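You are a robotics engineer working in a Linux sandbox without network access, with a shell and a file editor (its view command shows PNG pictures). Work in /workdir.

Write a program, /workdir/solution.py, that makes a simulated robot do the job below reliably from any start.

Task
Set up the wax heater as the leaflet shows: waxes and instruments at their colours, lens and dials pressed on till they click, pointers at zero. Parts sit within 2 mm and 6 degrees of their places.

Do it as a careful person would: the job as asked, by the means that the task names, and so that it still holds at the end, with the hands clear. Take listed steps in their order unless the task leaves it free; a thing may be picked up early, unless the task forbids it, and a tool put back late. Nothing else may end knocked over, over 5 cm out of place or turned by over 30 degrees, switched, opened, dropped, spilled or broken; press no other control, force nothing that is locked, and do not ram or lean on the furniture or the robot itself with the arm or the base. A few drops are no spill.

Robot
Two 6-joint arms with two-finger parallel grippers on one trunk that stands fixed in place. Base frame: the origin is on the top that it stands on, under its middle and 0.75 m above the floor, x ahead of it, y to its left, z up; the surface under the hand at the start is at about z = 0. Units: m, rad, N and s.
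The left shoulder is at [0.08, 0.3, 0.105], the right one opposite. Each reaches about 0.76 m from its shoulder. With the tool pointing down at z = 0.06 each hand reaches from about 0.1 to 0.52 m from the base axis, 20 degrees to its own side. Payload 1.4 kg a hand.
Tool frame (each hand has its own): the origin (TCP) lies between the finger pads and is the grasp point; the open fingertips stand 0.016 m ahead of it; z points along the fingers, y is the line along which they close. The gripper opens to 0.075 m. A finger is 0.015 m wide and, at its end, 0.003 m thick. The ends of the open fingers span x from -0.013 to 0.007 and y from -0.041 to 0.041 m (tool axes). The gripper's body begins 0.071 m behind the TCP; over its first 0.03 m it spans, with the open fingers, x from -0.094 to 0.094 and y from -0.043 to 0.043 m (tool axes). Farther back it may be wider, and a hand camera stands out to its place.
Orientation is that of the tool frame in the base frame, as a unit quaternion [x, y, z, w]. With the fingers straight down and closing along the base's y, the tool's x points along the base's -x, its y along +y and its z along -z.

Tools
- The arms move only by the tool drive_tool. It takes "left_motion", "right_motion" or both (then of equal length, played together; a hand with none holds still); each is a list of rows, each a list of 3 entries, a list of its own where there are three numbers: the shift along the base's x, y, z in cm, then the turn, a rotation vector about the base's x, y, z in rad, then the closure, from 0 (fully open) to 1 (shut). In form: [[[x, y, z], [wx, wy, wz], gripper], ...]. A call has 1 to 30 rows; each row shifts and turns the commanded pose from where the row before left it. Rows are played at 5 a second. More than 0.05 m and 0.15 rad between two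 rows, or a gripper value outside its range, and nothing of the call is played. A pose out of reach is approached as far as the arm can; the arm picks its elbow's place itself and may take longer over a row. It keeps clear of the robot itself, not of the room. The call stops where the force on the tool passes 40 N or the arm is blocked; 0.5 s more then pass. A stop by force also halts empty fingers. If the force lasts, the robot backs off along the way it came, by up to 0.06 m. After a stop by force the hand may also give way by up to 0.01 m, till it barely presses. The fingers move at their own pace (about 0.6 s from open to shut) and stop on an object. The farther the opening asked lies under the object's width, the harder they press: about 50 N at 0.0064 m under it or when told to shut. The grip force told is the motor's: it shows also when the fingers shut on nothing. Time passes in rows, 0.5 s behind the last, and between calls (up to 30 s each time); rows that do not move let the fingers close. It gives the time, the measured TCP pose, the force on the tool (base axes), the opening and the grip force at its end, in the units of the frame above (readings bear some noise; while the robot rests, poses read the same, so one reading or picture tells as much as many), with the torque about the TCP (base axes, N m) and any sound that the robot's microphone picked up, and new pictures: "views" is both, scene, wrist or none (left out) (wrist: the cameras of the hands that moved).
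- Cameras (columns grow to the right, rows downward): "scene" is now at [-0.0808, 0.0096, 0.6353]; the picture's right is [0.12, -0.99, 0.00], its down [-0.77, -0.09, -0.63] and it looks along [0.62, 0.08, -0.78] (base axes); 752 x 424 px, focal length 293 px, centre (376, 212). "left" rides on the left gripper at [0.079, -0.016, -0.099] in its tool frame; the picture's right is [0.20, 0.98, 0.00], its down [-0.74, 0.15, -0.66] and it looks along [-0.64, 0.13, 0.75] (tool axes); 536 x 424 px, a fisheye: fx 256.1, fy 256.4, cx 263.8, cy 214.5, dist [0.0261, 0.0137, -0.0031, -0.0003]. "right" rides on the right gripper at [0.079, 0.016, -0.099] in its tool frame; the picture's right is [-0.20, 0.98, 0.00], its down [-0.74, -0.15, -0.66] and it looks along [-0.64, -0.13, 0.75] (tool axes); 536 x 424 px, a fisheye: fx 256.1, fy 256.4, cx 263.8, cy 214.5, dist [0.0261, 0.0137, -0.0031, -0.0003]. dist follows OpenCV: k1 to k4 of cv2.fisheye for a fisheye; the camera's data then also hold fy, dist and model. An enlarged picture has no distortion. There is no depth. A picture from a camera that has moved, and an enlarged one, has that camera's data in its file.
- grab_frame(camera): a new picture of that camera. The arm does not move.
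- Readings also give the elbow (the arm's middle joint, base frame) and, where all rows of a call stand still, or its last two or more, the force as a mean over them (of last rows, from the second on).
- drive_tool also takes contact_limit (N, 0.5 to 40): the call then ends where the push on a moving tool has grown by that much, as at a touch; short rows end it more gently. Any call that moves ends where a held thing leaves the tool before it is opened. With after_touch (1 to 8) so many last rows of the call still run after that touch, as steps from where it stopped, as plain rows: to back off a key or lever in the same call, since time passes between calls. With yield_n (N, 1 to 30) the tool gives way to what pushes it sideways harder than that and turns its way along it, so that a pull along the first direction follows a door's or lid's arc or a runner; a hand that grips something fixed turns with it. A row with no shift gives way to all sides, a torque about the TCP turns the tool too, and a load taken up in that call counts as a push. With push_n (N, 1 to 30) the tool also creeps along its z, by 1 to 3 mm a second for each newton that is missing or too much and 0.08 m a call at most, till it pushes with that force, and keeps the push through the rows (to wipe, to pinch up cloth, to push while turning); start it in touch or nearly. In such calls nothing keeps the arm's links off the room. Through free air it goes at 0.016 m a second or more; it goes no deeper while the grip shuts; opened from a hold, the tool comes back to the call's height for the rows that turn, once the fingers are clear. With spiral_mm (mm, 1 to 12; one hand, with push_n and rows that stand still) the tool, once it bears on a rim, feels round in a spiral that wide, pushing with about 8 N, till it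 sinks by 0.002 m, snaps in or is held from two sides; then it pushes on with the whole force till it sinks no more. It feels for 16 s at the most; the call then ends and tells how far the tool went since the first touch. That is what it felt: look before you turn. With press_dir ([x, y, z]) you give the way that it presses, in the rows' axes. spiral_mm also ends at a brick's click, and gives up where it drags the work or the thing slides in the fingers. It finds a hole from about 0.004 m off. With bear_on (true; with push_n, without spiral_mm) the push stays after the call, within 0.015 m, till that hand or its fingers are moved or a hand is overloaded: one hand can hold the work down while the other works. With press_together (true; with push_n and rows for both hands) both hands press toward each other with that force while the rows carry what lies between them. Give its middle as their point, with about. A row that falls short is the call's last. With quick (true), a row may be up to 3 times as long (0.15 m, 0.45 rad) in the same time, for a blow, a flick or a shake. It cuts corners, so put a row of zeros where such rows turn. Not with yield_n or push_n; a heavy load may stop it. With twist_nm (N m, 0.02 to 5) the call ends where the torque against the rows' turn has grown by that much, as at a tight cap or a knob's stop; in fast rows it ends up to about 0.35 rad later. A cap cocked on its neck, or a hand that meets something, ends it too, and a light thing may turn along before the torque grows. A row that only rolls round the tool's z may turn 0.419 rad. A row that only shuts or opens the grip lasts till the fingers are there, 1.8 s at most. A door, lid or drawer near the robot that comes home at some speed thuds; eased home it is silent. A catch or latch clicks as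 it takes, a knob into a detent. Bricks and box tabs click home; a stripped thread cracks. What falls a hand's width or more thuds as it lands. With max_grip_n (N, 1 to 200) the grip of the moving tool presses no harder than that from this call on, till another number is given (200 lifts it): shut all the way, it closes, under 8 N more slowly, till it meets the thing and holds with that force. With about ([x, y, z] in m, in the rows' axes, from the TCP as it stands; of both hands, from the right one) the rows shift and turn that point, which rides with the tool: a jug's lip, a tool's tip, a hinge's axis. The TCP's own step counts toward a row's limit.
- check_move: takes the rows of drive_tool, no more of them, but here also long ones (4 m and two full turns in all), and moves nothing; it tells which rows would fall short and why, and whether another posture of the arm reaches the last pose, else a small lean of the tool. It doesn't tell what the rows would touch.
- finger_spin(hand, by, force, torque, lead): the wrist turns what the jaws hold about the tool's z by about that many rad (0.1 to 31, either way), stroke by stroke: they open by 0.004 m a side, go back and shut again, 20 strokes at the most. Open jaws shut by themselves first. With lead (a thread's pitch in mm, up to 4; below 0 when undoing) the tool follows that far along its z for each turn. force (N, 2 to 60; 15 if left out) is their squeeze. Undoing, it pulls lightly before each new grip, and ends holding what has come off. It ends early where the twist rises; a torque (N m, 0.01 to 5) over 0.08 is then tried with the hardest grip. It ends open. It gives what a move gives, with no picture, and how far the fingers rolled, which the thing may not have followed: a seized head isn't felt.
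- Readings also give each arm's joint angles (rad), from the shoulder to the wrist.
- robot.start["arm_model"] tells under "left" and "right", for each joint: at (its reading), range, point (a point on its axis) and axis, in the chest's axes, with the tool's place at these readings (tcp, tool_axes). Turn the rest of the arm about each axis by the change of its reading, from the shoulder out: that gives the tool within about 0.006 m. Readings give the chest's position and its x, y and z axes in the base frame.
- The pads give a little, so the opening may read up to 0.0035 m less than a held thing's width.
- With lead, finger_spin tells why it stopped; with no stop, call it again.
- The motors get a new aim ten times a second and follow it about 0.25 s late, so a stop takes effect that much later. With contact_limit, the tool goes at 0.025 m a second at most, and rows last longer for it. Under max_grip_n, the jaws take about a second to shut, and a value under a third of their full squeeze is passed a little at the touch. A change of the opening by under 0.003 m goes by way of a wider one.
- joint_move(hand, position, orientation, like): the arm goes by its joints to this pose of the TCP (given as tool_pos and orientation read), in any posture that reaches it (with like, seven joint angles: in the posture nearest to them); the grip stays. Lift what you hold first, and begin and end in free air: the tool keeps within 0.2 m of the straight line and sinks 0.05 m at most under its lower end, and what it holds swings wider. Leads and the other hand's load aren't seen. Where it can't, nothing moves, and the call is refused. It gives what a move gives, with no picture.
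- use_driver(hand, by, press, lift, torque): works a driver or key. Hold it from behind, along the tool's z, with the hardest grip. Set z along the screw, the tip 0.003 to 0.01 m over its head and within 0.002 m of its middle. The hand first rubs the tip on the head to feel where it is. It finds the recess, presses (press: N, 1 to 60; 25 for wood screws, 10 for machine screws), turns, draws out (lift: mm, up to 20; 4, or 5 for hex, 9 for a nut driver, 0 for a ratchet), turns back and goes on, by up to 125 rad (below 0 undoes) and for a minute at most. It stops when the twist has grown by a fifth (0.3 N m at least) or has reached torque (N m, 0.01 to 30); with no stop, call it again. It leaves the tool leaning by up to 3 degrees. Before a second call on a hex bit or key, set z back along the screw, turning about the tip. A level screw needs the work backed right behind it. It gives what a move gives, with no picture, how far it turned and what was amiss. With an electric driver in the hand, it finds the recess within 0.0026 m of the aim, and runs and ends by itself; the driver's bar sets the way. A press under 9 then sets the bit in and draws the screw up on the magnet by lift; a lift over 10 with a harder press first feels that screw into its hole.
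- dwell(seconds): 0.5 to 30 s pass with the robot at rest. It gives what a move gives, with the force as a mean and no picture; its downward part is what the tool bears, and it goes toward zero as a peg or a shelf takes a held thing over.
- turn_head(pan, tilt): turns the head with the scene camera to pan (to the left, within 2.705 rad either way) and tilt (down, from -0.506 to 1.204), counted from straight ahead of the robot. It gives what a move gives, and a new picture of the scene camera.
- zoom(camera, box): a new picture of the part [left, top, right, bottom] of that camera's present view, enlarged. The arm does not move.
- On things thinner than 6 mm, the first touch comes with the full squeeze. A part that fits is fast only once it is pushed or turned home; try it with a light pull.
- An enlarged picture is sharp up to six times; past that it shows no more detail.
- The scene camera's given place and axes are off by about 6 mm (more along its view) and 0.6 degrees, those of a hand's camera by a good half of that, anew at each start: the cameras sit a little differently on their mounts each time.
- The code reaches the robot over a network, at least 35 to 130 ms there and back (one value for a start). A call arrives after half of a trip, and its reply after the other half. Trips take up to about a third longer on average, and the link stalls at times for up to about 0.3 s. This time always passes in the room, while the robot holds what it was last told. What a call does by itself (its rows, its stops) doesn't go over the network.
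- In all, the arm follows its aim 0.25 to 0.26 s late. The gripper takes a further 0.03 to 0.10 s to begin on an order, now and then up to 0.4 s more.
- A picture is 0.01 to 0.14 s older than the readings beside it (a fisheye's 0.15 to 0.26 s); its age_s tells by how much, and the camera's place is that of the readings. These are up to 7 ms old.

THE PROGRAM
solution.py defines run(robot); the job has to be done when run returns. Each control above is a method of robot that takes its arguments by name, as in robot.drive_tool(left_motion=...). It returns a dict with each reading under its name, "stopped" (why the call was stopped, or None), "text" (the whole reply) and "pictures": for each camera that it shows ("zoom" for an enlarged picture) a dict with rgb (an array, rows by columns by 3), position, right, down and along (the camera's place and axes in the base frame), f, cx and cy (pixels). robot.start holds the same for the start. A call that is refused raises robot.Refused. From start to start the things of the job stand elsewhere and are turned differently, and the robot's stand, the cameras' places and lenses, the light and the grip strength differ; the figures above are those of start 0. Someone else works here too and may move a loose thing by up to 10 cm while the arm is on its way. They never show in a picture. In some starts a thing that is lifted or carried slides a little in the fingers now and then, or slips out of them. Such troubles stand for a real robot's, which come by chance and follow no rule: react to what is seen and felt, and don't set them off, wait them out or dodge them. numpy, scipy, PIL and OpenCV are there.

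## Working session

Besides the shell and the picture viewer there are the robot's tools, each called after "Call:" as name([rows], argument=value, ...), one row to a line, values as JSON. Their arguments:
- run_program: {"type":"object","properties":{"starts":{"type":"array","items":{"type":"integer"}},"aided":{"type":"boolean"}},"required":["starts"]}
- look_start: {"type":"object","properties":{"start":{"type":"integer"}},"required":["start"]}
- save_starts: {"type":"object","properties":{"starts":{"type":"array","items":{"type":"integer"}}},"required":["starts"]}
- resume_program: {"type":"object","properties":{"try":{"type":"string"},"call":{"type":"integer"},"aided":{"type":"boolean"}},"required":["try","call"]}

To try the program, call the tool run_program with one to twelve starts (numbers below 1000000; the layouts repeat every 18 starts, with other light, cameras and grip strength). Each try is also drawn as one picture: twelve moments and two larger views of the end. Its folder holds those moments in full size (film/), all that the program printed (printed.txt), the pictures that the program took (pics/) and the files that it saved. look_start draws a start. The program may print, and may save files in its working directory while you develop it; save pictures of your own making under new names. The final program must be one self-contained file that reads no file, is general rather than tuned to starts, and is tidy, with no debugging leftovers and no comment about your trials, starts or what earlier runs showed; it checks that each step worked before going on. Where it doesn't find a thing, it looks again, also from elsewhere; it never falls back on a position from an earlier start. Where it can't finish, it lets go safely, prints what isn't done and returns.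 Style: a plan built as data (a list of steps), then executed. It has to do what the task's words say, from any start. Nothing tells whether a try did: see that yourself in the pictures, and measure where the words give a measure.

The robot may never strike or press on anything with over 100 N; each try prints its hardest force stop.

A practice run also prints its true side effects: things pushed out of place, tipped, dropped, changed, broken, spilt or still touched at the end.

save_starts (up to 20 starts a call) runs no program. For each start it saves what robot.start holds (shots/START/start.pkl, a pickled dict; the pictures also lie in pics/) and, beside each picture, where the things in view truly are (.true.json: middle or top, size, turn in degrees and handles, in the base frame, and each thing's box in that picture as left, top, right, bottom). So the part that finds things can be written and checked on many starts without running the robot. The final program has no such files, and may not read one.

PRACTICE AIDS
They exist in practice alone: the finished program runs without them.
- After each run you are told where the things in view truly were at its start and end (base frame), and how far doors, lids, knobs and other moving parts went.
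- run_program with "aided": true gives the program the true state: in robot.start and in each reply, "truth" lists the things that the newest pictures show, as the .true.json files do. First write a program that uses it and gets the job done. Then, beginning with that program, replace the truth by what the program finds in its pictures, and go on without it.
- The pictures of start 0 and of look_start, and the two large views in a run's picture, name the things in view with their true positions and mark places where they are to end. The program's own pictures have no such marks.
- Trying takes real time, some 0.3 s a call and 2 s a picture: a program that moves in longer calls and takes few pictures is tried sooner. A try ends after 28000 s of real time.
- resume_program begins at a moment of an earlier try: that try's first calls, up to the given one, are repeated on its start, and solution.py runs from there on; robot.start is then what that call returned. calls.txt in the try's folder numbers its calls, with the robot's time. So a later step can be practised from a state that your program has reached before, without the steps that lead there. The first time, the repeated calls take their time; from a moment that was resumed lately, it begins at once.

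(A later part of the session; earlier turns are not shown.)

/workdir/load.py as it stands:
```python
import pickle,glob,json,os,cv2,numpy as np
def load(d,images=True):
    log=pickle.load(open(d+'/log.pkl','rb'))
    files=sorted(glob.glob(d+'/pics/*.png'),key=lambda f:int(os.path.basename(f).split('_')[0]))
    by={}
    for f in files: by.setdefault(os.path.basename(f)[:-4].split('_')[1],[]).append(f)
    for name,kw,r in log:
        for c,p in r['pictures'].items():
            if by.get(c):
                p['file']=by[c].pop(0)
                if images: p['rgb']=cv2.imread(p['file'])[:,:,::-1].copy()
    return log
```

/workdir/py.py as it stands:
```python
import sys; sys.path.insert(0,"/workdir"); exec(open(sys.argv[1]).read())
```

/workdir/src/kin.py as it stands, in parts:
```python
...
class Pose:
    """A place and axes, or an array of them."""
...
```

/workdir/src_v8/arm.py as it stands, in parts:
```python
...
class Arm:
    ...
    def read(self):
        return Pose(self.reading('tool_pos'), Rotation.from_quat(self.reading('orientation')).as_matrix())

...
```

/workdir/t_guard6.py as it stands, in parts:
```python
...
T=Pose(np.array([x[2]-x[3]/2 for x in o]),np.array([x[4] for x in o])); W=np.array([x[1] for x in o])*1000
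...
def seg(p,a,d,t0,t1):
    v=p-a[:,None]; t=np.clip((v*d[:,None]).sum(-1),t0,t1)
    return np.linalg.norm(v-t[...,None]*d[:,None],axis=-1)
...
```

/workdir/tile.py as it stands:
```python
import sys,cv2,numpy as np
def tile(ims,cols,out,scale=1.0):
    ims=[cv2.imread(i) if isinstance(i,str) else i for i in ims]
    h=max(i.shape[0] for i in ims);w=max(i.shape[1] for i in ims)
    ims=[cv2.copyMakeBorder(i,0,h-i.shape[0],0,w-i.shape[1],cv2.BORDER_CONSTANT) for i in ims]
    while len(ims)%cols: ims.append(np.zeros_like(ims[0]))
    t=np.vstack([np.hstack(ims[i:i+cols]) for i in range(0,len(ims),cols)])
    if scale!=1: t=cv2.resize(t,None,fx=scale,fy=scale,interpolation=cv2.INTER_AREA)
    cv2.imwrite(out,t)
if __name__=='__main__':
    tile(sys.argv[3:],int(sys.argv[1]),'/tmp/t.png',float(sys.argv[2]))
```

View /tmp/t.png

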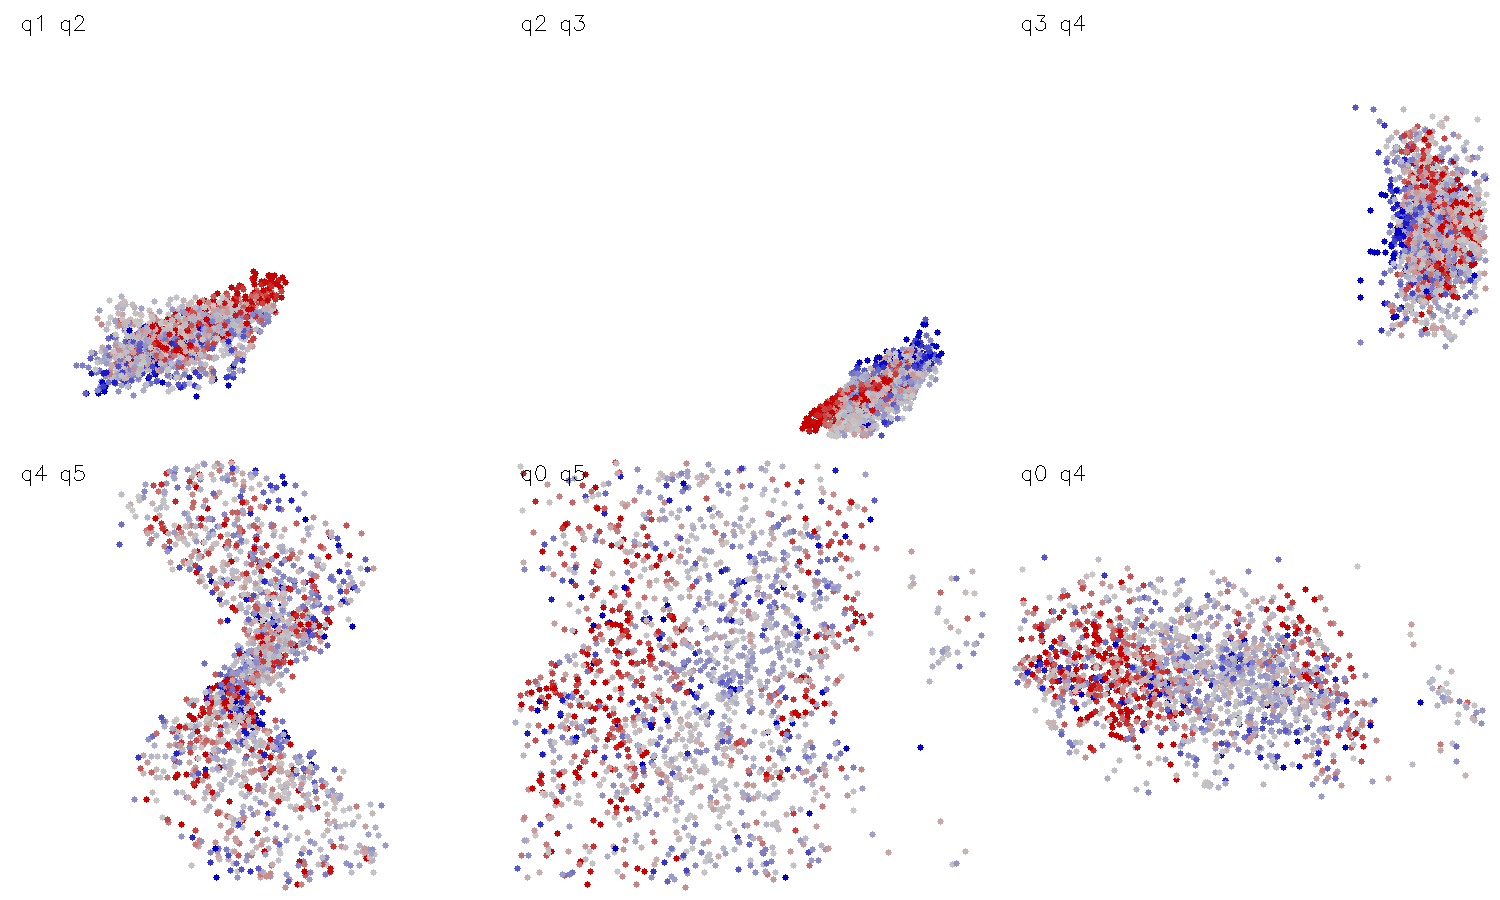

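```bash
cd /workdir; cat > t_guard8.py <<'E'
exec(open('t_guard6.py').read().split("def seg(")[0])
rng=np.random.default_rng(int(sys.argv[2]) if len(sys.argv)>2 else 0)
P=(T.p-F)*1000
def D(x,nf,nb):
    box=x[:7*nb].reshape(nb,7); b=x[7*nb:].reshape(-1,4); p=np.broadcast_to(b[:,:3],(N,len(b),3)).copy()
    f=p[:,:nf].copy(); p[:,:nf,1]+=W[:,None]/2; f[:,:,1]=-p[:,:nf,1]; p=np.concatenate([p,f],1); r=np.r_[b[:,3],b[:nf,3]]
    p=p@T.R.transpose(0,2,1)+P[:,None]
    d=np.abs(p[:,:,None]-box[:,:3])-np.abs(box[:,3:6])
    return np.sqrt((np.maximum(d,0)**2).sum(-1))+np.minimum(d.max(-1),0)-box[:,6]-r[:,None]
def fit(x,nf,nb):
    for s in (4,1.5,.5):
        x0=x.copy()
        def res(y):
            d=D(y,nf,nb).reshape(N,-1); m=d.min(1)
            return np.r_[m-s*np.log(np.exp(-(d-m[:,None])/s).sum(1)),(y-x0)*.1]
        x=least_squares(res,x,loss='soft_l1',f_scale=2,max_nfev=25).x
    r=D(x,nf,nb).reshape(N,-1).min(1); return x,r
fing=[(0,2,8,18),(-15,5,-20,25),(-30,10,-55,35)]
body=[(-80,0,-80,35),(-10,0,-80,35),(-44,0,-130,45),(-44,0,-180,55),(95,-19,-114,40),(50,-10,-120,30)]
boxes=[(0,0,70,15,15,50,30),(0,0,20,20,60,10,10)]
x=np.r_[np.ravel(boxes),np.ravel(fing+body)].astype(float)
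x,r=fit(x,3,2)
print(x[:14].reshape(2,7).round(0)); print(x[14:].reshape(-1,4).round(0)); print(np.percentile(r,[1,5,25,50,75,95,99]))
d=D(x,3,2).reshape(N,-1).argmin(1)
for g in range(12):
    for b in range(2):
        m=(d//2==g)&(d%2==b)
        if m.any(): print(g,b,m.sum(),np.percentile(r[m],[5,25,50,75,95]).round(1))
np.save('g8.npy',x)
E
time python3 py.py t_guard8.py
```

```text
[[  1.  -0. 102.   3.   3.   0.  43.]
 [ -0.  -1.  46.   5.  73.  -0.  18.]]
[[   2.   -0.    7.   26.]
 [  -5.    8.  -53.   37.]
 [ -49.   -5.  -64.   52.]
 [ -75.   -2.  -85.   61.]
 [  -1.   41.  -74.   21.]
 [ -44.   -3. -127.   44.]
 [ -44.   -0. -180.   54.]
 [  85.  -23.  -60.   16.]
 [  75.  -21. -103.   30.]]
[-11.4887  -5.7767  -2.1779  -0.0627   2.3206   6.7442  10.8173]
0 0 41 [-6.8 -3.6 -1.1  0.7  4.6]
0 1 216 [-4.3 -1.7  0.1  2.5  6.2]
1 0 225 [-5.3 -2.5 -0.5  1.9  5.9]
1 1 96 [-4.  -1.9  0.3  2.3  6.8]
2 0 85 [-4.6 -1.8  0.9  3.5 10. ]
2 1 45 [-10.7  -5.1  -1.9   0.9   6.4]
3 0 12 [-0.6 -0.2  0.5  1.   2. ]
3 1 13 [-5.7 -2.4 -1.1  2.   5.3]
4 0 59 [-3.9 -1.9  0.3  1.8  3.9]
4 1 1 [-1.1 -1.1 -1.1 -1.1 -1.1]
7 0 177 [-5.3 -2.1  0.4  3.7  7.5]
7 1 20 [-22.4 -16.2  -7.8  -2.1   8.3]
8 0 40 [-5.7 -2.7 -0.   1.8  5.2]
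8 1 6 [-2.6 -0.6  1.   1.9  4.8]
9 0 37 [-5.6 -1.9 -0.3  1.8 12.4]
9 1 231 [-4.6 -1.9  0.2  2.1  6.1]
10 0 180 [-5.3 -2.2  0.1  2.2  6.2]
10 1 104 [-3.7 -1.7 -0.1  2.6  5.4]
11 0 80 [-6.  -2.1  0.2  3.   8.2]
11 1 65 [-10.   -2.9  -0.4   3.8   8.6]
real	0m24.368s
user	0m27.173s
sys	0m3.156s
```

```bash
cd /workdir; cat > t_guard9.py <<'E'
from lib import *
import pickle
from scipy.optimize import least_squares
out=pickle.load(open('probe.pkl','rb'))
o=[x for x in out if x[5] and x[0][1]>-.1]
T=Pose(np.array([x[2]-x[3]/2 for x in o]),np.array([x[4] for x in o])); W=np.array([x[1] for x in o])*1000
own=np.array([x[0][1]>.2 for x in o]); N=len(o); P=T.p*1000
def D(x,nf,nb):
    box=x[:7*nb].reshape(nb,7); b=x[7*nb:].reshape(-1,4); p=np.broadcast_to(b[:,:3],(N,len(b),3)).copy()
    f=p[:,:nf].copy(); p[:,:nf,1]+=W[:,None]/2; f[:,:,1]=-p[:,:nf,1]; p=np.concatenate([p,f],1); r=np.r_[b[:,3],b[:nf,3]]
    p=p@T.R.transpose(0,2,1)+P[:,None]
    ax=box[:,3:6]; v=p[:,:,None]-box[:,:3]; t=np.clip((v*ax).sum(-1)/((ax*ax).sum(-1)+1e-6),-1,1)
    return np.linalg.norm(v-t[...,None]*ax,axis=-1)-box[:,6]-r[:,None]
def fit(x,nf,nb,ss=(3,1,.4)):
    for s in ss:
        x0=x.copy()
        def res(y):
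            d=D(y,nf,nb).reshape(N,-1); m=d.min(1)
            return np.r_[m-s*np.log(np.exp(-(d-m[:,None])/s).sum(1)),(y-x0)*.1]
        x=least_squares(res,x,loss='soft_l1',f_scale=1.5,max_nfev=14).x
    r=D(x,nf,nb).reshape(N,-1).min(1); return x,r
def show(x,nf,nb,r):
    print(x[:7*nb].reshape(nb,7).round(0)); print(x[7*nb:].reshape(-1,4).round(0)); print(np.percentile(r[own],[1,5,25,50,75,95,99]),np.percentile(r[~own],[1,5,25,50,75,95,99]))
    d=D(x,nf,nb).reshape(N,-1).argmin(1); print(np.bincount(d//nb),np.bincount(d%nb),flush=True)
fing=[(2,0,7,26),(-5,8,-53,37),(-49,-5,-64,52),(-15,2,-20,28)]
body=[(-75,-2,-85,61),(-1,41,-74,21),(-1,-41,-74,21),(85,-23,-60,16),(75,-21,-103,30),(-44,0,-140,60)]
boxes=[(60,300,102,0,0,3,46),(60,370,46,0,3,0,20),(60,230,46,0,3,0,20),(60,300,46,0,30,0,20),(15,0,30,0,0,20,40),(-90,0,325,-107,0,275,20)]
x=np.r_[np.ravel(boxes),np.ravel(fing+body)].astype(float)
x,r=fit(x,4,6); show(x,4,6,r); np.save('g9.npy',x)
E
time python3 py.py t_guard9.py
```

```text
[[  60.  300.  102.   -1.   -0.   -1.   50.]
 [  61.  373.   45.   -5.    1.    0.   20.]
 [  59.  229.   41.  -11.    3.   -3.   19.]
 [  65.  303.   47.   -6.   25.  -16.   22.]
 [   2.   14.   35.  -20.    2.    4.   16.]
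 [ -90.   14.  313. -119.   22.  281.   11.]]
[[   1.   -1.   12.   21.]
 [  -1.   17.  -58.   25.]
 [ -63.    3.  -64.   41.]
 [  -5.    0.  -25.   31.]
 [ -67.  -19.  -83.   40.]
 [  -7.   31.  -75.   29.]
 [ -10.  -17.  -76.   37.]
 [  84.  -22.  -60.   12.]
 [  86.  -20. -102.   23.]
 [ -50.   -1. -162.   68.]]
[-9.7646 -5.3063 -1.8465 -0.0557  1.966   5.6766  9.1281] [-10.5133  -6.4698  -2.1248   0.0727   2.2181   9.2309  17.9831]
[199 223 134 217  34  73  38 211  57  33 260 216 186 242] [935 541 228  29  94 296]
real	1m6.840s
user	0m56.418s
sys	0m13.873s
```

```bash
cd /workdir; cat > t_guard10.py <<'E'
exec(open('t_guard9.py').read().split("fing=[")[0])
def full(y):
    boxes=[(60,300,y[0],0,0,0,50),(60,300+y[1],y[2],0,0,0,y[3]),(60,300-y[1],y[2],0,0,0,y[3]),(60,300,y[2],0,0,0,y[3]),(-92.5+y[4],0,325,-107.5,0,275,y[5]),(y[6],0,y[7],0,0,0,y[8]),(60,-300,y[0],0,0,0,50),(60,-300+y[1],y[2],0,0,0,y[3])]
    f=y[9:25].reshape(4,4); b=y[25:].reshape(-1,4)
    return np.r_[np.ravel(boxes),f.ravel(),b.ravel()]
y=np.r_[102,72,44,21,0,12,10,35,18,np.ravel([(1,0,12,21),(-5,0,-25,31),(-1,17,-58,25),(-63,3,-64,41)]),np.ravel([(-67,0,-83,42),(-8,28,-75,30),(-8,-28,-75,30),(84,-22,-60,12),(86,-20,-102,23),(-50,0,-162,68)])].astype(float)
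for s in (1.5,.4):
    y0=y.copy()
    def res(y):
        d=D(full(y),4,8).reshape(N,-1); m=d.min(1)
        return np.r_[m-s*np.log(np.exp(-(d-m[:,None])/s).sum(1)),(y-y0)*.2]
    y=least_squares(res,y,loss='soft_l1',f_scale=1.5,max_nfev=12).x
y=y.round(); x=full(y); r=D(x,4,8).reshape(N,-1).min(1); show(x,4,8,r)
E
time python3 py.py t_guard10.py; sed -n 30,60p src/kin.py; grep -n "chain(\|fk(\|tool_at(" src/{kin,cam,fit,shapes,parts,survey,space,arm,plan,motion,sight,job}.py | cut -c1-170
```

```text
[[  60.  300.  102.    0.    0.    0.   50.]
 [  60.  367.   43.    0.    0.    0.   28.]
 [  60.  233.   43.    0.    0.    0.   28.]
 [  60.  300.   43.    0.    0.    0.   28.]
 [ -90.    0.  325. -108.    0.  275.   11.]
 [   1.    0.   33.    0.    0.    0.   37.]
 [  60. -300.  102.    0.    0.    0.   50.]
 [  60. -233.   43.    0.    0.    0.   28.]]
[[   1.   -1.   11.   22.]
 [  -5.    1.  -30.   31.]
 [   0.   21.  -58.   22.]
 [ -64.    2.  -63.   42.]
 [ -69.  -22.  -84.   39.]
 [  -7.   32.  -75.   27.]
 [ -12.  -18.  -74.   38.]
 [  84.  -22.  -58.   11.]
 [  86.  -19. -105.   24.]
 [ -44.   -7. -178.   76.]]
[-14.136   -6.2856  -2.0895  -0.0343   1.91     5.9217   9.6597] [-12.7754  -7.351   -2.3639  -0.1229   1.8945   7.9453  16.3576]
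[242 182 229 134  27  66  42 219  54  41 295 193 208 191] [935 557 226  15 195 195]
class Pose:
    """A place and axes, or an array of them."""

    def __init__(self, p, R=np.eye(3)):
        self.p, self.R = np.array(p, float), np.array(R, float)

    def __matmul__(self, other):
        if isinstance(other, Pose):
            return Pose((self.R @ other.p[..., None])[..., 0] + self.p, self.R @ other.R)
        return np.asarray(other, float) @ np.swapaxes(self.R, -1, -2) + (self.p if self.p.ndim == 1 else self.p[..., None, :])

    def __getitem__(self, index):
        return Pose(self.p[index], self.R[index])

    @property
    def inv(self):
        return Pose(-self.R.T @ self.p, self.R.T)

    @property
    def up(self):
        return self.R[..., 2]

    def moved(self, shift, turn=(0, 0, 0)):
        return Pose(self.p + shift, rot(turn) @ self.R)

    def minus(self, other):
        return np.concatenate([self.p - other.p, rotvec(self.R @ other.R.T)])


def stack(poses):
    return Pose([pose.p for pose in poses], [pose.R for pose in poses])
src/kin.py:103:def chain(hand, q):
src/kin.py:118:def fk(hand, q):
src/kin.py:119:    return Pose(*chain(hand, q)[4:])
src/space.py:12:    shoulder, elbow, wrist, centre, tcp, R = chain(hand, q)
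src/arm.py:9:    shoulder, elbow, wrist, centre, _, R = chain(hand, q)
src/arm.py:46:    def tool_at(self, motors):
src/arm.py:48:        return self.base @ fk(self.hand, motors + self.zero)
src/arm.py:51:        return self.tool_at(self.motors(read))
src/arm.py:61:            probe = [fk(self.hand, q + (goal - q) * t) for t in np.linspace(0, 1, 7)]
src/arm.py:65:            poses += [fk(self.hand, q + (goal - q) * k / n) for k in range(1, n + 1)]
src/arm.py:88:        poses = [self.command] + [fk(self.hand, q) for a, b, n in zip(path, path[1:], counts) for q in np.linspace(a, b, n + 1)[1:]]
src/arm.py:151:                tool = self.tool_at(q)
src/plan.py:244:    return stack([arm.tool_at(q) for q in steps + [path[-1]]])
real	0m35.449s
user	0m29.524s
sys	0m7.674s
```

```bash
cd /workdir; cat src/sight.py
```

```text
# ---------------------------------------------------------------- looking
def in_axes(R, info):
    turn = np.kron(np.eye(2), R)
    return turn @ info @ turn.T


def moved_by(kind, pose, before):
    """How far a part's outline has gone between two poses."""
    if kind.is_round and kind is not DIAL:
        return np.linalg.norm(pose @ kind.middle - before @ kind.middle) + kind.radius * np.linalg.norm(pose.up - before.up)
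    return np.linalg.norm(pose @ kind.hull - before @ kind.hull, axis=1).max()


def fit_hold(view, kind, hold):
    """The best fit of a part that the fingers took at hold, and in which it may have slid or turned since."""
    doubt = np.diag(np.array([0.0015, 0.0004, 0.001, 0.01, 0.004 if kind is LENS else 0.015 if kind in INSTRUMENTS else 0.05, 0.01]) ** 2)
    doubt[3:, 3:] += np.outer(hold.up, hold.up) * 0.1 * (kind is DIAL)
    view.mask = None if kind in INSTRUMENTS else view.mask
    fit, info, expected = Fit(view, kind.whole), in_axes(view.tool.R, np.linalg.inv(doubt)), view.tool @ hold
    scale = fit.scale(expected.p)

    def attempts(poses, reach, keep):
        found = sorted((fit.search(pose, info, reach * scale, 4) for pose in poses), key=lambda f: -f[1])
        starts = [pose for pose, _ in found[:keep]]
        starts = [pointed(view, pose) for pose in starts] if kind is DIAL else starts
        return [copy.copy(fit).run(pose, info, 0.001 * scale) for pose in starts]

    def merit(found):
        return found.score - 2 * max(0, found.score - found.cover - 0.17) - 0.09 * np.tanh(moved_by(kind, found.pose, expected) / 0.008)

    ray = unit(expected.p - view.p)
    fits = [copy.copy(fit).run(expected, info, 0.002 * scale)] + attempts([expected], 0.003, 1)
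    fits += attempts([expected.moved(ray * d) for d in (-0.002, 0.002)], 0.004, 2)
    if max(map(merit, fits)) < 0.75:
        pivot = Pose(Z * (TIP - 0.006))
        turns = np.arange(-5, 6) * 0.15 if kind is not LENS else [0]
        fits += attempts([view.tool @ pivot.moved(Z * d, Y * a) @ pivot.inv @ hold for a in turns for d in (-0.004, 0, 0.004)], 0.008, 8)
    return max(fits, key=merit)


class Watcher(Mover):
    """Keeps the room's picture true. loss: where a part was last lost from sight or from the hand; gaze: the head's pan and tilt;
    sweeps: how many searches in a row have left something missing."""
    loss, gaze, sweeps = None, None, 0

    def start_up(self):
        def lifted(arm):
            d = arm.tool().p - foot(arm.hand)
            return [arm.solve(polar(arm.hand, 0.3, np.arctan2(d[1], d[0]), 0.2, 0.44)), arm.solve(polar(arm.hand, 0.25, 0, 0.28, 0.8)), self.parked(arm)]

        self.check(self.link.drive({arm: lifted(arm) for arm in self.arms}))
        for closure in (0.8, 0.0):
            for arm in self.arms:
                arm.closure = closure
            self.link.drive({arm: [arm.motors(arm.command)] for arm in self.arms}, rest=2)
            for arm in self.arms:
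                arm.find_fingers()
        self.survey()
        for arm in self.arms:
            self.calibrate(arm)
        self.sweep(STOCK)

    def panorama(self, gaze):
        """The head camera's view, pieced together from enlarged tiles."""
        whole, tiles = View(self.link.call('turn_head', pan=gaze[0], tilt=gaze[1])['pictures']['scene']), []
        size = np.array(whole.rgb.shape[1::-1])
        for centre in [(u, v) for v in (-0.235, 0.215) for u in (-0.76, 0, 0.76)]:
            box = np.clip([whole.c + whole.f * (centre + s * size / 1800) for s in (-1, 1)], 0, size)
            tiles.append(View(self.link.call('zoom', camera='scene', box=box.ravel().tolist())['pictures']['zoom']))
        return stitch(tiles, 900)

    def survey(self):
        """Looks over the table with the head's camera."""
        self.park()
        room, arms = self.room, [b for arm in self.arms for b in bones(arm.hand, arm.motors() + arm.zero)]
        for gaze in [self.gaze] if self.gaze else [(0.0, 1.1), (0.0, 1.0), (0.25, 1.05), (-0.25, 1.05)]:
            view = self.panorama(gaze)
            if chart_room(view, room, arms):
                self.gaze = gaze
                break
        else:
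            raise Trouble('the heater is not in sight')
        found = find_loose(view, room, room.unfitted(), arms, 0.001, (0.36, 0.0), (0.38, 0.9), self.loss is not None)
        for part in found:
            part.is_surveyed = True
        for part in room.loose:
            part.score = min(part.score, SURE + 0.05 * part.is_checked)
        room.loose = distinct(found + room.loose, room.unfitted(), view.p)
        room.holders = room.holders or [Solid(Pose([*p.pose.p[:2], MAT]), (0.009, 0.009, 0.018), True) for p in found if p.kind in INSTRUMENTS]
        say('survey', room.heater.p * 1000, ' '.join('%s:%.2f(%.0f,%.0f,%.1f)' % (p.kind.name[:4], p.score, *p.middle[:2] * 1000, p.pose.up[2]) for p in room.loose))

    def look_at(self, point, first=None, slant=0.0):
        """Takes a hand, best the first one, to where its camera sees point well; gives that arm, or None."""
        options = [(cost - (arm is self.busy) - 5 * (arm is first), arm, tools[i]) for arm in self.arms
                   for tools, costs in [viewpoints(arm, point, self.room, 6, slant)] for i, cost in enumerate(costs) if cost < 30]
        for _, arm, tool in sorted(options, key=lambda option: option[0]):
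            path = self.way(arm, arm.solve(tool))
            if path:
                self.check(arm.follow(path, rest=2))
                return arm
        return None

    def is_there(self, part, first=None):
        """Looks at a part from the side; forgets it if it is not there."""
        arm = self.look_at(part.middle, first, 0.5)
        if arm and self.locate(arm, part, 0.42):
            return True
        self.room.loose.remove(part)
        self.room.ghosts.append(part)
        return False

    def sweep(self, kinds):
        """Checks doubtful finds with the hands' cameras and searches while parts of these kinds are missing: first where
        a part was lost, then where the head's camera cannot see, then all over the table."""
        room = self.room
        points = np.array([(x, y, 0.01) for x in np.arange(-0.06, 0.68, 0.02) for y in np.arange(-0.8, 0.8, 0.02)])
        screens = BASES + [heater_body(room.heater)] + room.fitted(room.heater)
        is_open = np.min([s.distance(points) for s in BASES + room.sides + room.leaflet], 0) > 0.01
        points = points[is_open & (np.min([np.linalg.norm(points - foot(hand), axis=1) for hand in SIDE], 0) < 0.66)]
        on_deck = heater_body(room.heater).distance(points) < 0
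        need = 0.1 + np.any([s.hides(points, room.eye.p, 0.012) for s in screens + BASE_PLATES], 0) * ~on_deck
        if self.loss is not None:
            need += 4 * np.exp(-np.linalg.norm((points - self.loss)[:, :2], axis=1) / 0.08)
        points[on_deck, 2] += DECK
        apart = np.linalg.norm(points[:, None] - points, axis=2)
        for _ in range(20):
            for part in [part for part in room.loose if room.doubts(part)]:
                self.is_there(part)
            if not (room.lacks(kinds) and need.any()):
                break
            i = ((apart < 0.09) @ need * (0.5 + (need > 0))).argmax()
            arm = self.look_at(points[i], slant=self.sweeps % 3 * 0.3)
            need[apart[i] < (0.03 if arm else 0.09)] = 0
            if arm:
                view, known = arm.picture(points[i], 0.14), [s for part in room.loose for s in part.solids()]
                found = find_loose(view, room, room.missing(), known, 0.002, points[i, :2], (0.16, 0.16), self.loss is not None)
                room.loose = distinct(found, room.unfitted(), view.p, room.loose)
                need[(apart[i] < 0.13) & view.shows(points, view.project(points)) & ~np.any([s.hides(points, view.p) for s in screens], 0)] = 0
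                say('sweep', points[i] * 1000, ' '.join('%s:%.2f(%.0f,%.0f,%.1f)' % (p.kind.name[:4], p.score, *p.middle[:2] * 1000, p.pose.up[2]) for p in found))
        self.sweeps = (self.sweeps + 1) * room.lacks(kinds)

    def see_heater(self, arm, point, reach=0.01, is_datum=False):
        """The heater's pose as this arm's camera finds it, with the picture."""
        room = self.room
        view = arm.picture(point, 0.13 if is_datum else 0.1)
        for solid in self.held.part.kind.solids(view.tool @ self.held.hold) if self.held else ():
            view.paint(view.mask, solid.corners(), 3)
        fit = refind_heater(view, room, reach)
        if fit.score < 0.65:
            wide = refind_heater(view, room, 0.11)
            fit = wide if wide.score > fit.score + 0.1 else fit
        say('  heater', fit.score, fit.seen, fit.pose.minus(room.heater) * 1000)
        keep('fit', arm.hand, -1, fit.pose, Pose(view.p, view.R), fit.score)
        is_unmoved = np.linalg.norm(fit.pose.minus(room.heater) * [1, 1, 1, 0.15, 0.15, 0.15]) < 0.008
        if fit.score < (0.4 if is_unmoved else 0.65) or fit.pose.up[2] < 0.98:
            raise Trouble('the heater is not where it was')
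        if is_datum:
            return arm.learn(fit, room.heater, spread(0.0002, 0.001), True), view
        heater = arm.learn(fit, flat(fit.pose), spread((1, 1, 0.0003), (0.002, 0.002, 1)))
        room.heater = flat(heater)
        return heater, view

    def calibrate(self, arm):
        """Looks at the heater from the stations that tell most of how the arm truly stands."""
        room, casts = self.room, []
        deck, known = room.heater @ (Z * DECK), np.eye(6) / 0.05 ** 2
        tools, costs = viewpoints(arm, deck, room, 150)
        gains = [J.T @ spread(0.001, 0.004) @ J / (1 + 0.3 * (cost - costs[0])) ** 2
                 for q, cost in zip(arm.solve(tools), costs) for J in [jacobian(arm.hand, q, deck)]]
        for _ in range(5):
            i = np.argmax([np.linalg.slogdet(known + gain)[1] for gain in gains]) if arm.sightings else 0
            gain, gains[i] = gains[i], 0 * gains[i]
            try:
                self.travel(arm, arm.solve(tools[i]))
                heater, view = self.see_heater(arm, deck, 0.02 if arm.sightings else 0.06, True)
            except Trouble:
                tools, gains = tools[1:], gains[1:]
                continue
            known += gain
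            casts.append(table_cast(view, deck[:2], (0.2, 0.2), [heater_body(heater)] + room.mats + room.leaflet + BASES))
            arm.cast = np.median(casts, 0)
        say('calibrated', arm.hand, arm.zero * 1000, (arm.base @ Pose(foot(arm.hand))).minus(Pose(foot(arm.hand))) * 1000, arm.datum * 1000, arm.cast)

    def see_mats(self, view, point, screens):
        """Sets the edges of the mats near point right by this view."""
        for mat in self.room.mats:
            fit = Fit(view, MatShape(mat.pose.inv @ point, 0.06), screens)
            fit.run(mat.pose, spread((0.008, 0.008, 1e-4), (1e-3, 1e-3, 0.005)), 0.014 * fit.scale(point))
            if fit.score > 0.6 + 14 * np.linalg.norm(fit.pose.p - mat.pose.p):
                say('  mat', fit.score, fit.pose.minus(mat.pose) * 1000)
                mat.pose = flat(fit.pose)

    def locate(self, arm, part, least=0.5):
        """Finds the part anew in the hand's camera; tells whether it shows with that score at least."""
        kind, room, before = part.kind, self.room, part.pose
        view = arm.picture(part.middle, 0.03 + kind.radius)
        screens = [heater_body(room.heater)] * int(part.middle[2] < DECK) + BASES + room.fitted(room.heater)
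        screens += [s for other in room.loose if other is not part for s in other.solids()]
        self.see_mats(view, part.middle, screens + part.solids())
        fit = fit_resting(view, kind, [before], 0.025, room, screens, 0.003)
        if fit.score < 0.8 or kind in PLUGS + [LENS]:
            point = fit.pose @ kind.middle if fit.score > 0.4 else part.middle
            others = [find_at(view, kind, point, room, screens, upright, 0.003) for upright in (True, False)]
            fit = max([fit] + [f for f in others if f.score > fit.score + 0.02], key=lambda f: f.score)
        say('  locate', kind.name, fit.score, (fit.pose @ kind.middle - part.middle) * 1000, fit.pose.up[2], fit.is_level)
        keep('locate', arm.hand, list(STOCK).index(kind), fit.pose, Pose(view.p, view.R), fit.score)
        if fit.score < least:
            return False
        pose, middle = fit.pose, fit.pose @ kind.middle
        if fit.is_level:
            across = 0.002 if part.is_surveyed and np.linalg.norm(middle - before @ kind.middle) < 0.022 else 1
            known = kind.resting(before @ kind.middle if across < 1 else middle, kind.settled(pose.R), fit.under)
            pose = arm.learn(fit, known, spread((across, across, 0.001), (0.02, 0.02, 1)))
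        if fit.is_level or (pose @ kind.hull)[:, 2].min() < fit.under + 0.006 < DECK:
            pose = kind.seen_resting(view.p, pose @ kind.middle, kind.settled(pose.R) if fit.is_level else pose.R, fit.under)
        part.pose, part.score = pose, fit.score
        self.see_mats(view, part.middle, screens + part.solids())
        part.is_surveyed, part.is_checked = False, True
        keep('located', arm.hand, list(STOCK).index(kind), part.pose)
        return True

    def see_hold(self):
        """Finds how the part sits in the hand."""
        move = self.held
        arm, kind = move.arm, move.part.kind
        if not self.holds():
            raise Trouble(f'the {kind.name} is not in the hand')
        view = arm.picture(arm.tool() @ move.hold @ kind.middle, 0.008 + kind.radius)
        fit = fit_hold(view, kind, move.taken)
        hold = view.tool.inv @ fit.pose
        say('  hold', fit.score, hold.minus(move.taken) * 1000, arm.reading('grip_width') * 1000)
        keep('hold', arm.hand, list(STOCK).index(kind), hold, Pose(view.p, view.R), view.tool, fit.score, move.taken)
        if fit.score > 0.4:
            move.hold, move.taken = hold, hold if moved_by(kind, hold, move.taken) > 0.004 else move.taken

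    def see_wax(self, place):
        """How far a wax's top lies off its place, which is given in the heater's axes."""
        point = self.room.heater @ place * [1, 1, 0] + Z * DECK
        is_over = self.busy is not None and np.linalg.norm((self.busy.tool().p - point)[:2]) < 0.03
        for slant in (None, 0.2, 0.45)[not is_over:]:
            arm = self.busy if slant is None else self.look_at(point, slant=slant)
            self.check(arm is None and 'no way to see the heater')
            heater, view = self.see_heater(arm, point)
            top = heater @ Pose(place)
            view.mask |= 1 - view.paint(view.blank(), top @ circle(Z * WAX_DEPTH, 0.0148, 32, 0)[:, :3])
            fit = Fit(view, WaxTop).near([top], 0.003, spread((0.003, 0.003, 0.0001), 0.003), 2)
            say('  wax', fit.score, fit.seen, (fit.pose.p - top.p) * 1000, np.degrees(np.arccos(unit(view.p - top.p)[2])))
            keep('wax', arm.hand, -2, fit.pose, Pose(view.p, view.R), fit.score, top, fit.seen)
            if fit.score > 0.7 and fit.seen > 0.5:
                return (fit.pose.p - top.p) * [1, 1, 0]
        raise Trouble('the wax does not show')

    def see_seat(self, arm, step, heater):
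        """Whether the hand's camera shows the step's part in its seat; if not, the part where it shows near by, or None."""
        kind, seat = step.kind, heater @ step.seat
        view = arm.picture(seat @ kind.middle, 0.014 + kind.radius)
        screens = [heater_body(heater.moved(-Z * 0.0005))] + [Solid(heater @ TRIM[0].pose, TRIM[0].half)] * (kind is STAND)
        screens += [s for s in self.room.fitted(heater, step) if kind is STAND or s.distance(seat @ kind.middle) > 0.012]
        if kind in PLUGS:
            top = seat @ np.vstack([circle(Z * kind.height, r, 16, 0)[:, :3] for r in (0.003, 0.007, 0.01)])
            rim = seat.inv @ (top + (view.p - top) * (WAX_DEPTH / (view.p - top)[:, 2:]))
            top = top[(np.hypot(rim[:, 0], rim[:, 1]) < 0.014) & view.shows(top, view.project(top))]
            share = has_colour(chroma_of(sample(view.blurred(2), view.project(top)[None])[0]) - view.cast, kind.colour, 0.6).mean() if len(top) else 0
            say('  seated', step.name, len(top), share)
            return share > 0.6, None
        ray, info = unit(seat @ kind.middle - view.p), spread(0.002, 0.03)
        info[:3, :3] += np.outer(ray, ray) / 0.0007 ** 2
        fit = fit_part(view, kind, [seat], 0.002, info, screens)
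        aside, turn = np.linalg.norm(np.cross(fit.pose @ kind.middle - seat @ kind.middle, ray)), seat.R.T @ fit.pose.minus(seat)[3:]
        say('  seated', step.name, fit.score, fit.seen, aside * 1000, turn * 100)
        keep('inspect', arm.hand, list(STOCK).index(kind), seat, Pose(view.p, view.R), fit.pose)
        play = 1.5 if kind in INSTRUMENTS else 1
        is_level = np.linalg.norm(turn[:2] / (0.11, 0.033 if kind is STAND else 0.11)) < play
        if fit.score > 0.55 / play and aside < 0.0035 * play and is_level and abs(turn[2]) < 0.07:
            return True, None
        turns = [Z * 0] + [rot(Z * a) @ X * 0.2 for a in np.arange(6) * np.pi / 3]
        poses = [seat.moved(Z * up, turn) for up in (0.003, step.entry) for turn in turns]
        fit = fit_part(view, kind, poses, 0.012, spread(0.006, 0.15), screens, 4)
        say('  askew', fit.score, (seat.inv @ fit.pose).minus(Pose(Z * 0)) * 1000)
        return False, Part(kind, fit.pose, fit.score) if fit.score * min(1, 0.3 + purity(fit, kind)) > 0.6 else None

    def review(self, steps, arm=None):
        """Takes in which of these steps' parts are in their seats. What seems not to be is looked at again from elsewhere."""
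        room, found = self.room, {}
        for slant in (None, 0.5, 0.25)[arm is None:]:
            point = np.mean([room.heater @ step.seat.p for step in steps], 0) * [1, 1, 0] + Z * DECK
            arm = arm if slant is None else self.look_at(point, slant=slant)
            self.check(arm is None and 'no way to see the heater')
            heater, _ = self.see_heater(arm, point)
            for step in list(steps):
                is_seated, part = self.see_seat(arm, step, heater)
                found[step] = part or found.get(step)
                if is_seated:
                    steps = [other for other in steps if other is not step]
                    room.done += [step] * (step not in room.done)
            if not steps:
                return
        for step in steps:
            if step in room.done and not room.is_under_lid(step):
                room.done.remove(step)
                self.loss = room.heater @ step.seat.p
            if found[step] and room.missing()[step.kind] > 0:
                room.loose.append(found[step])
```

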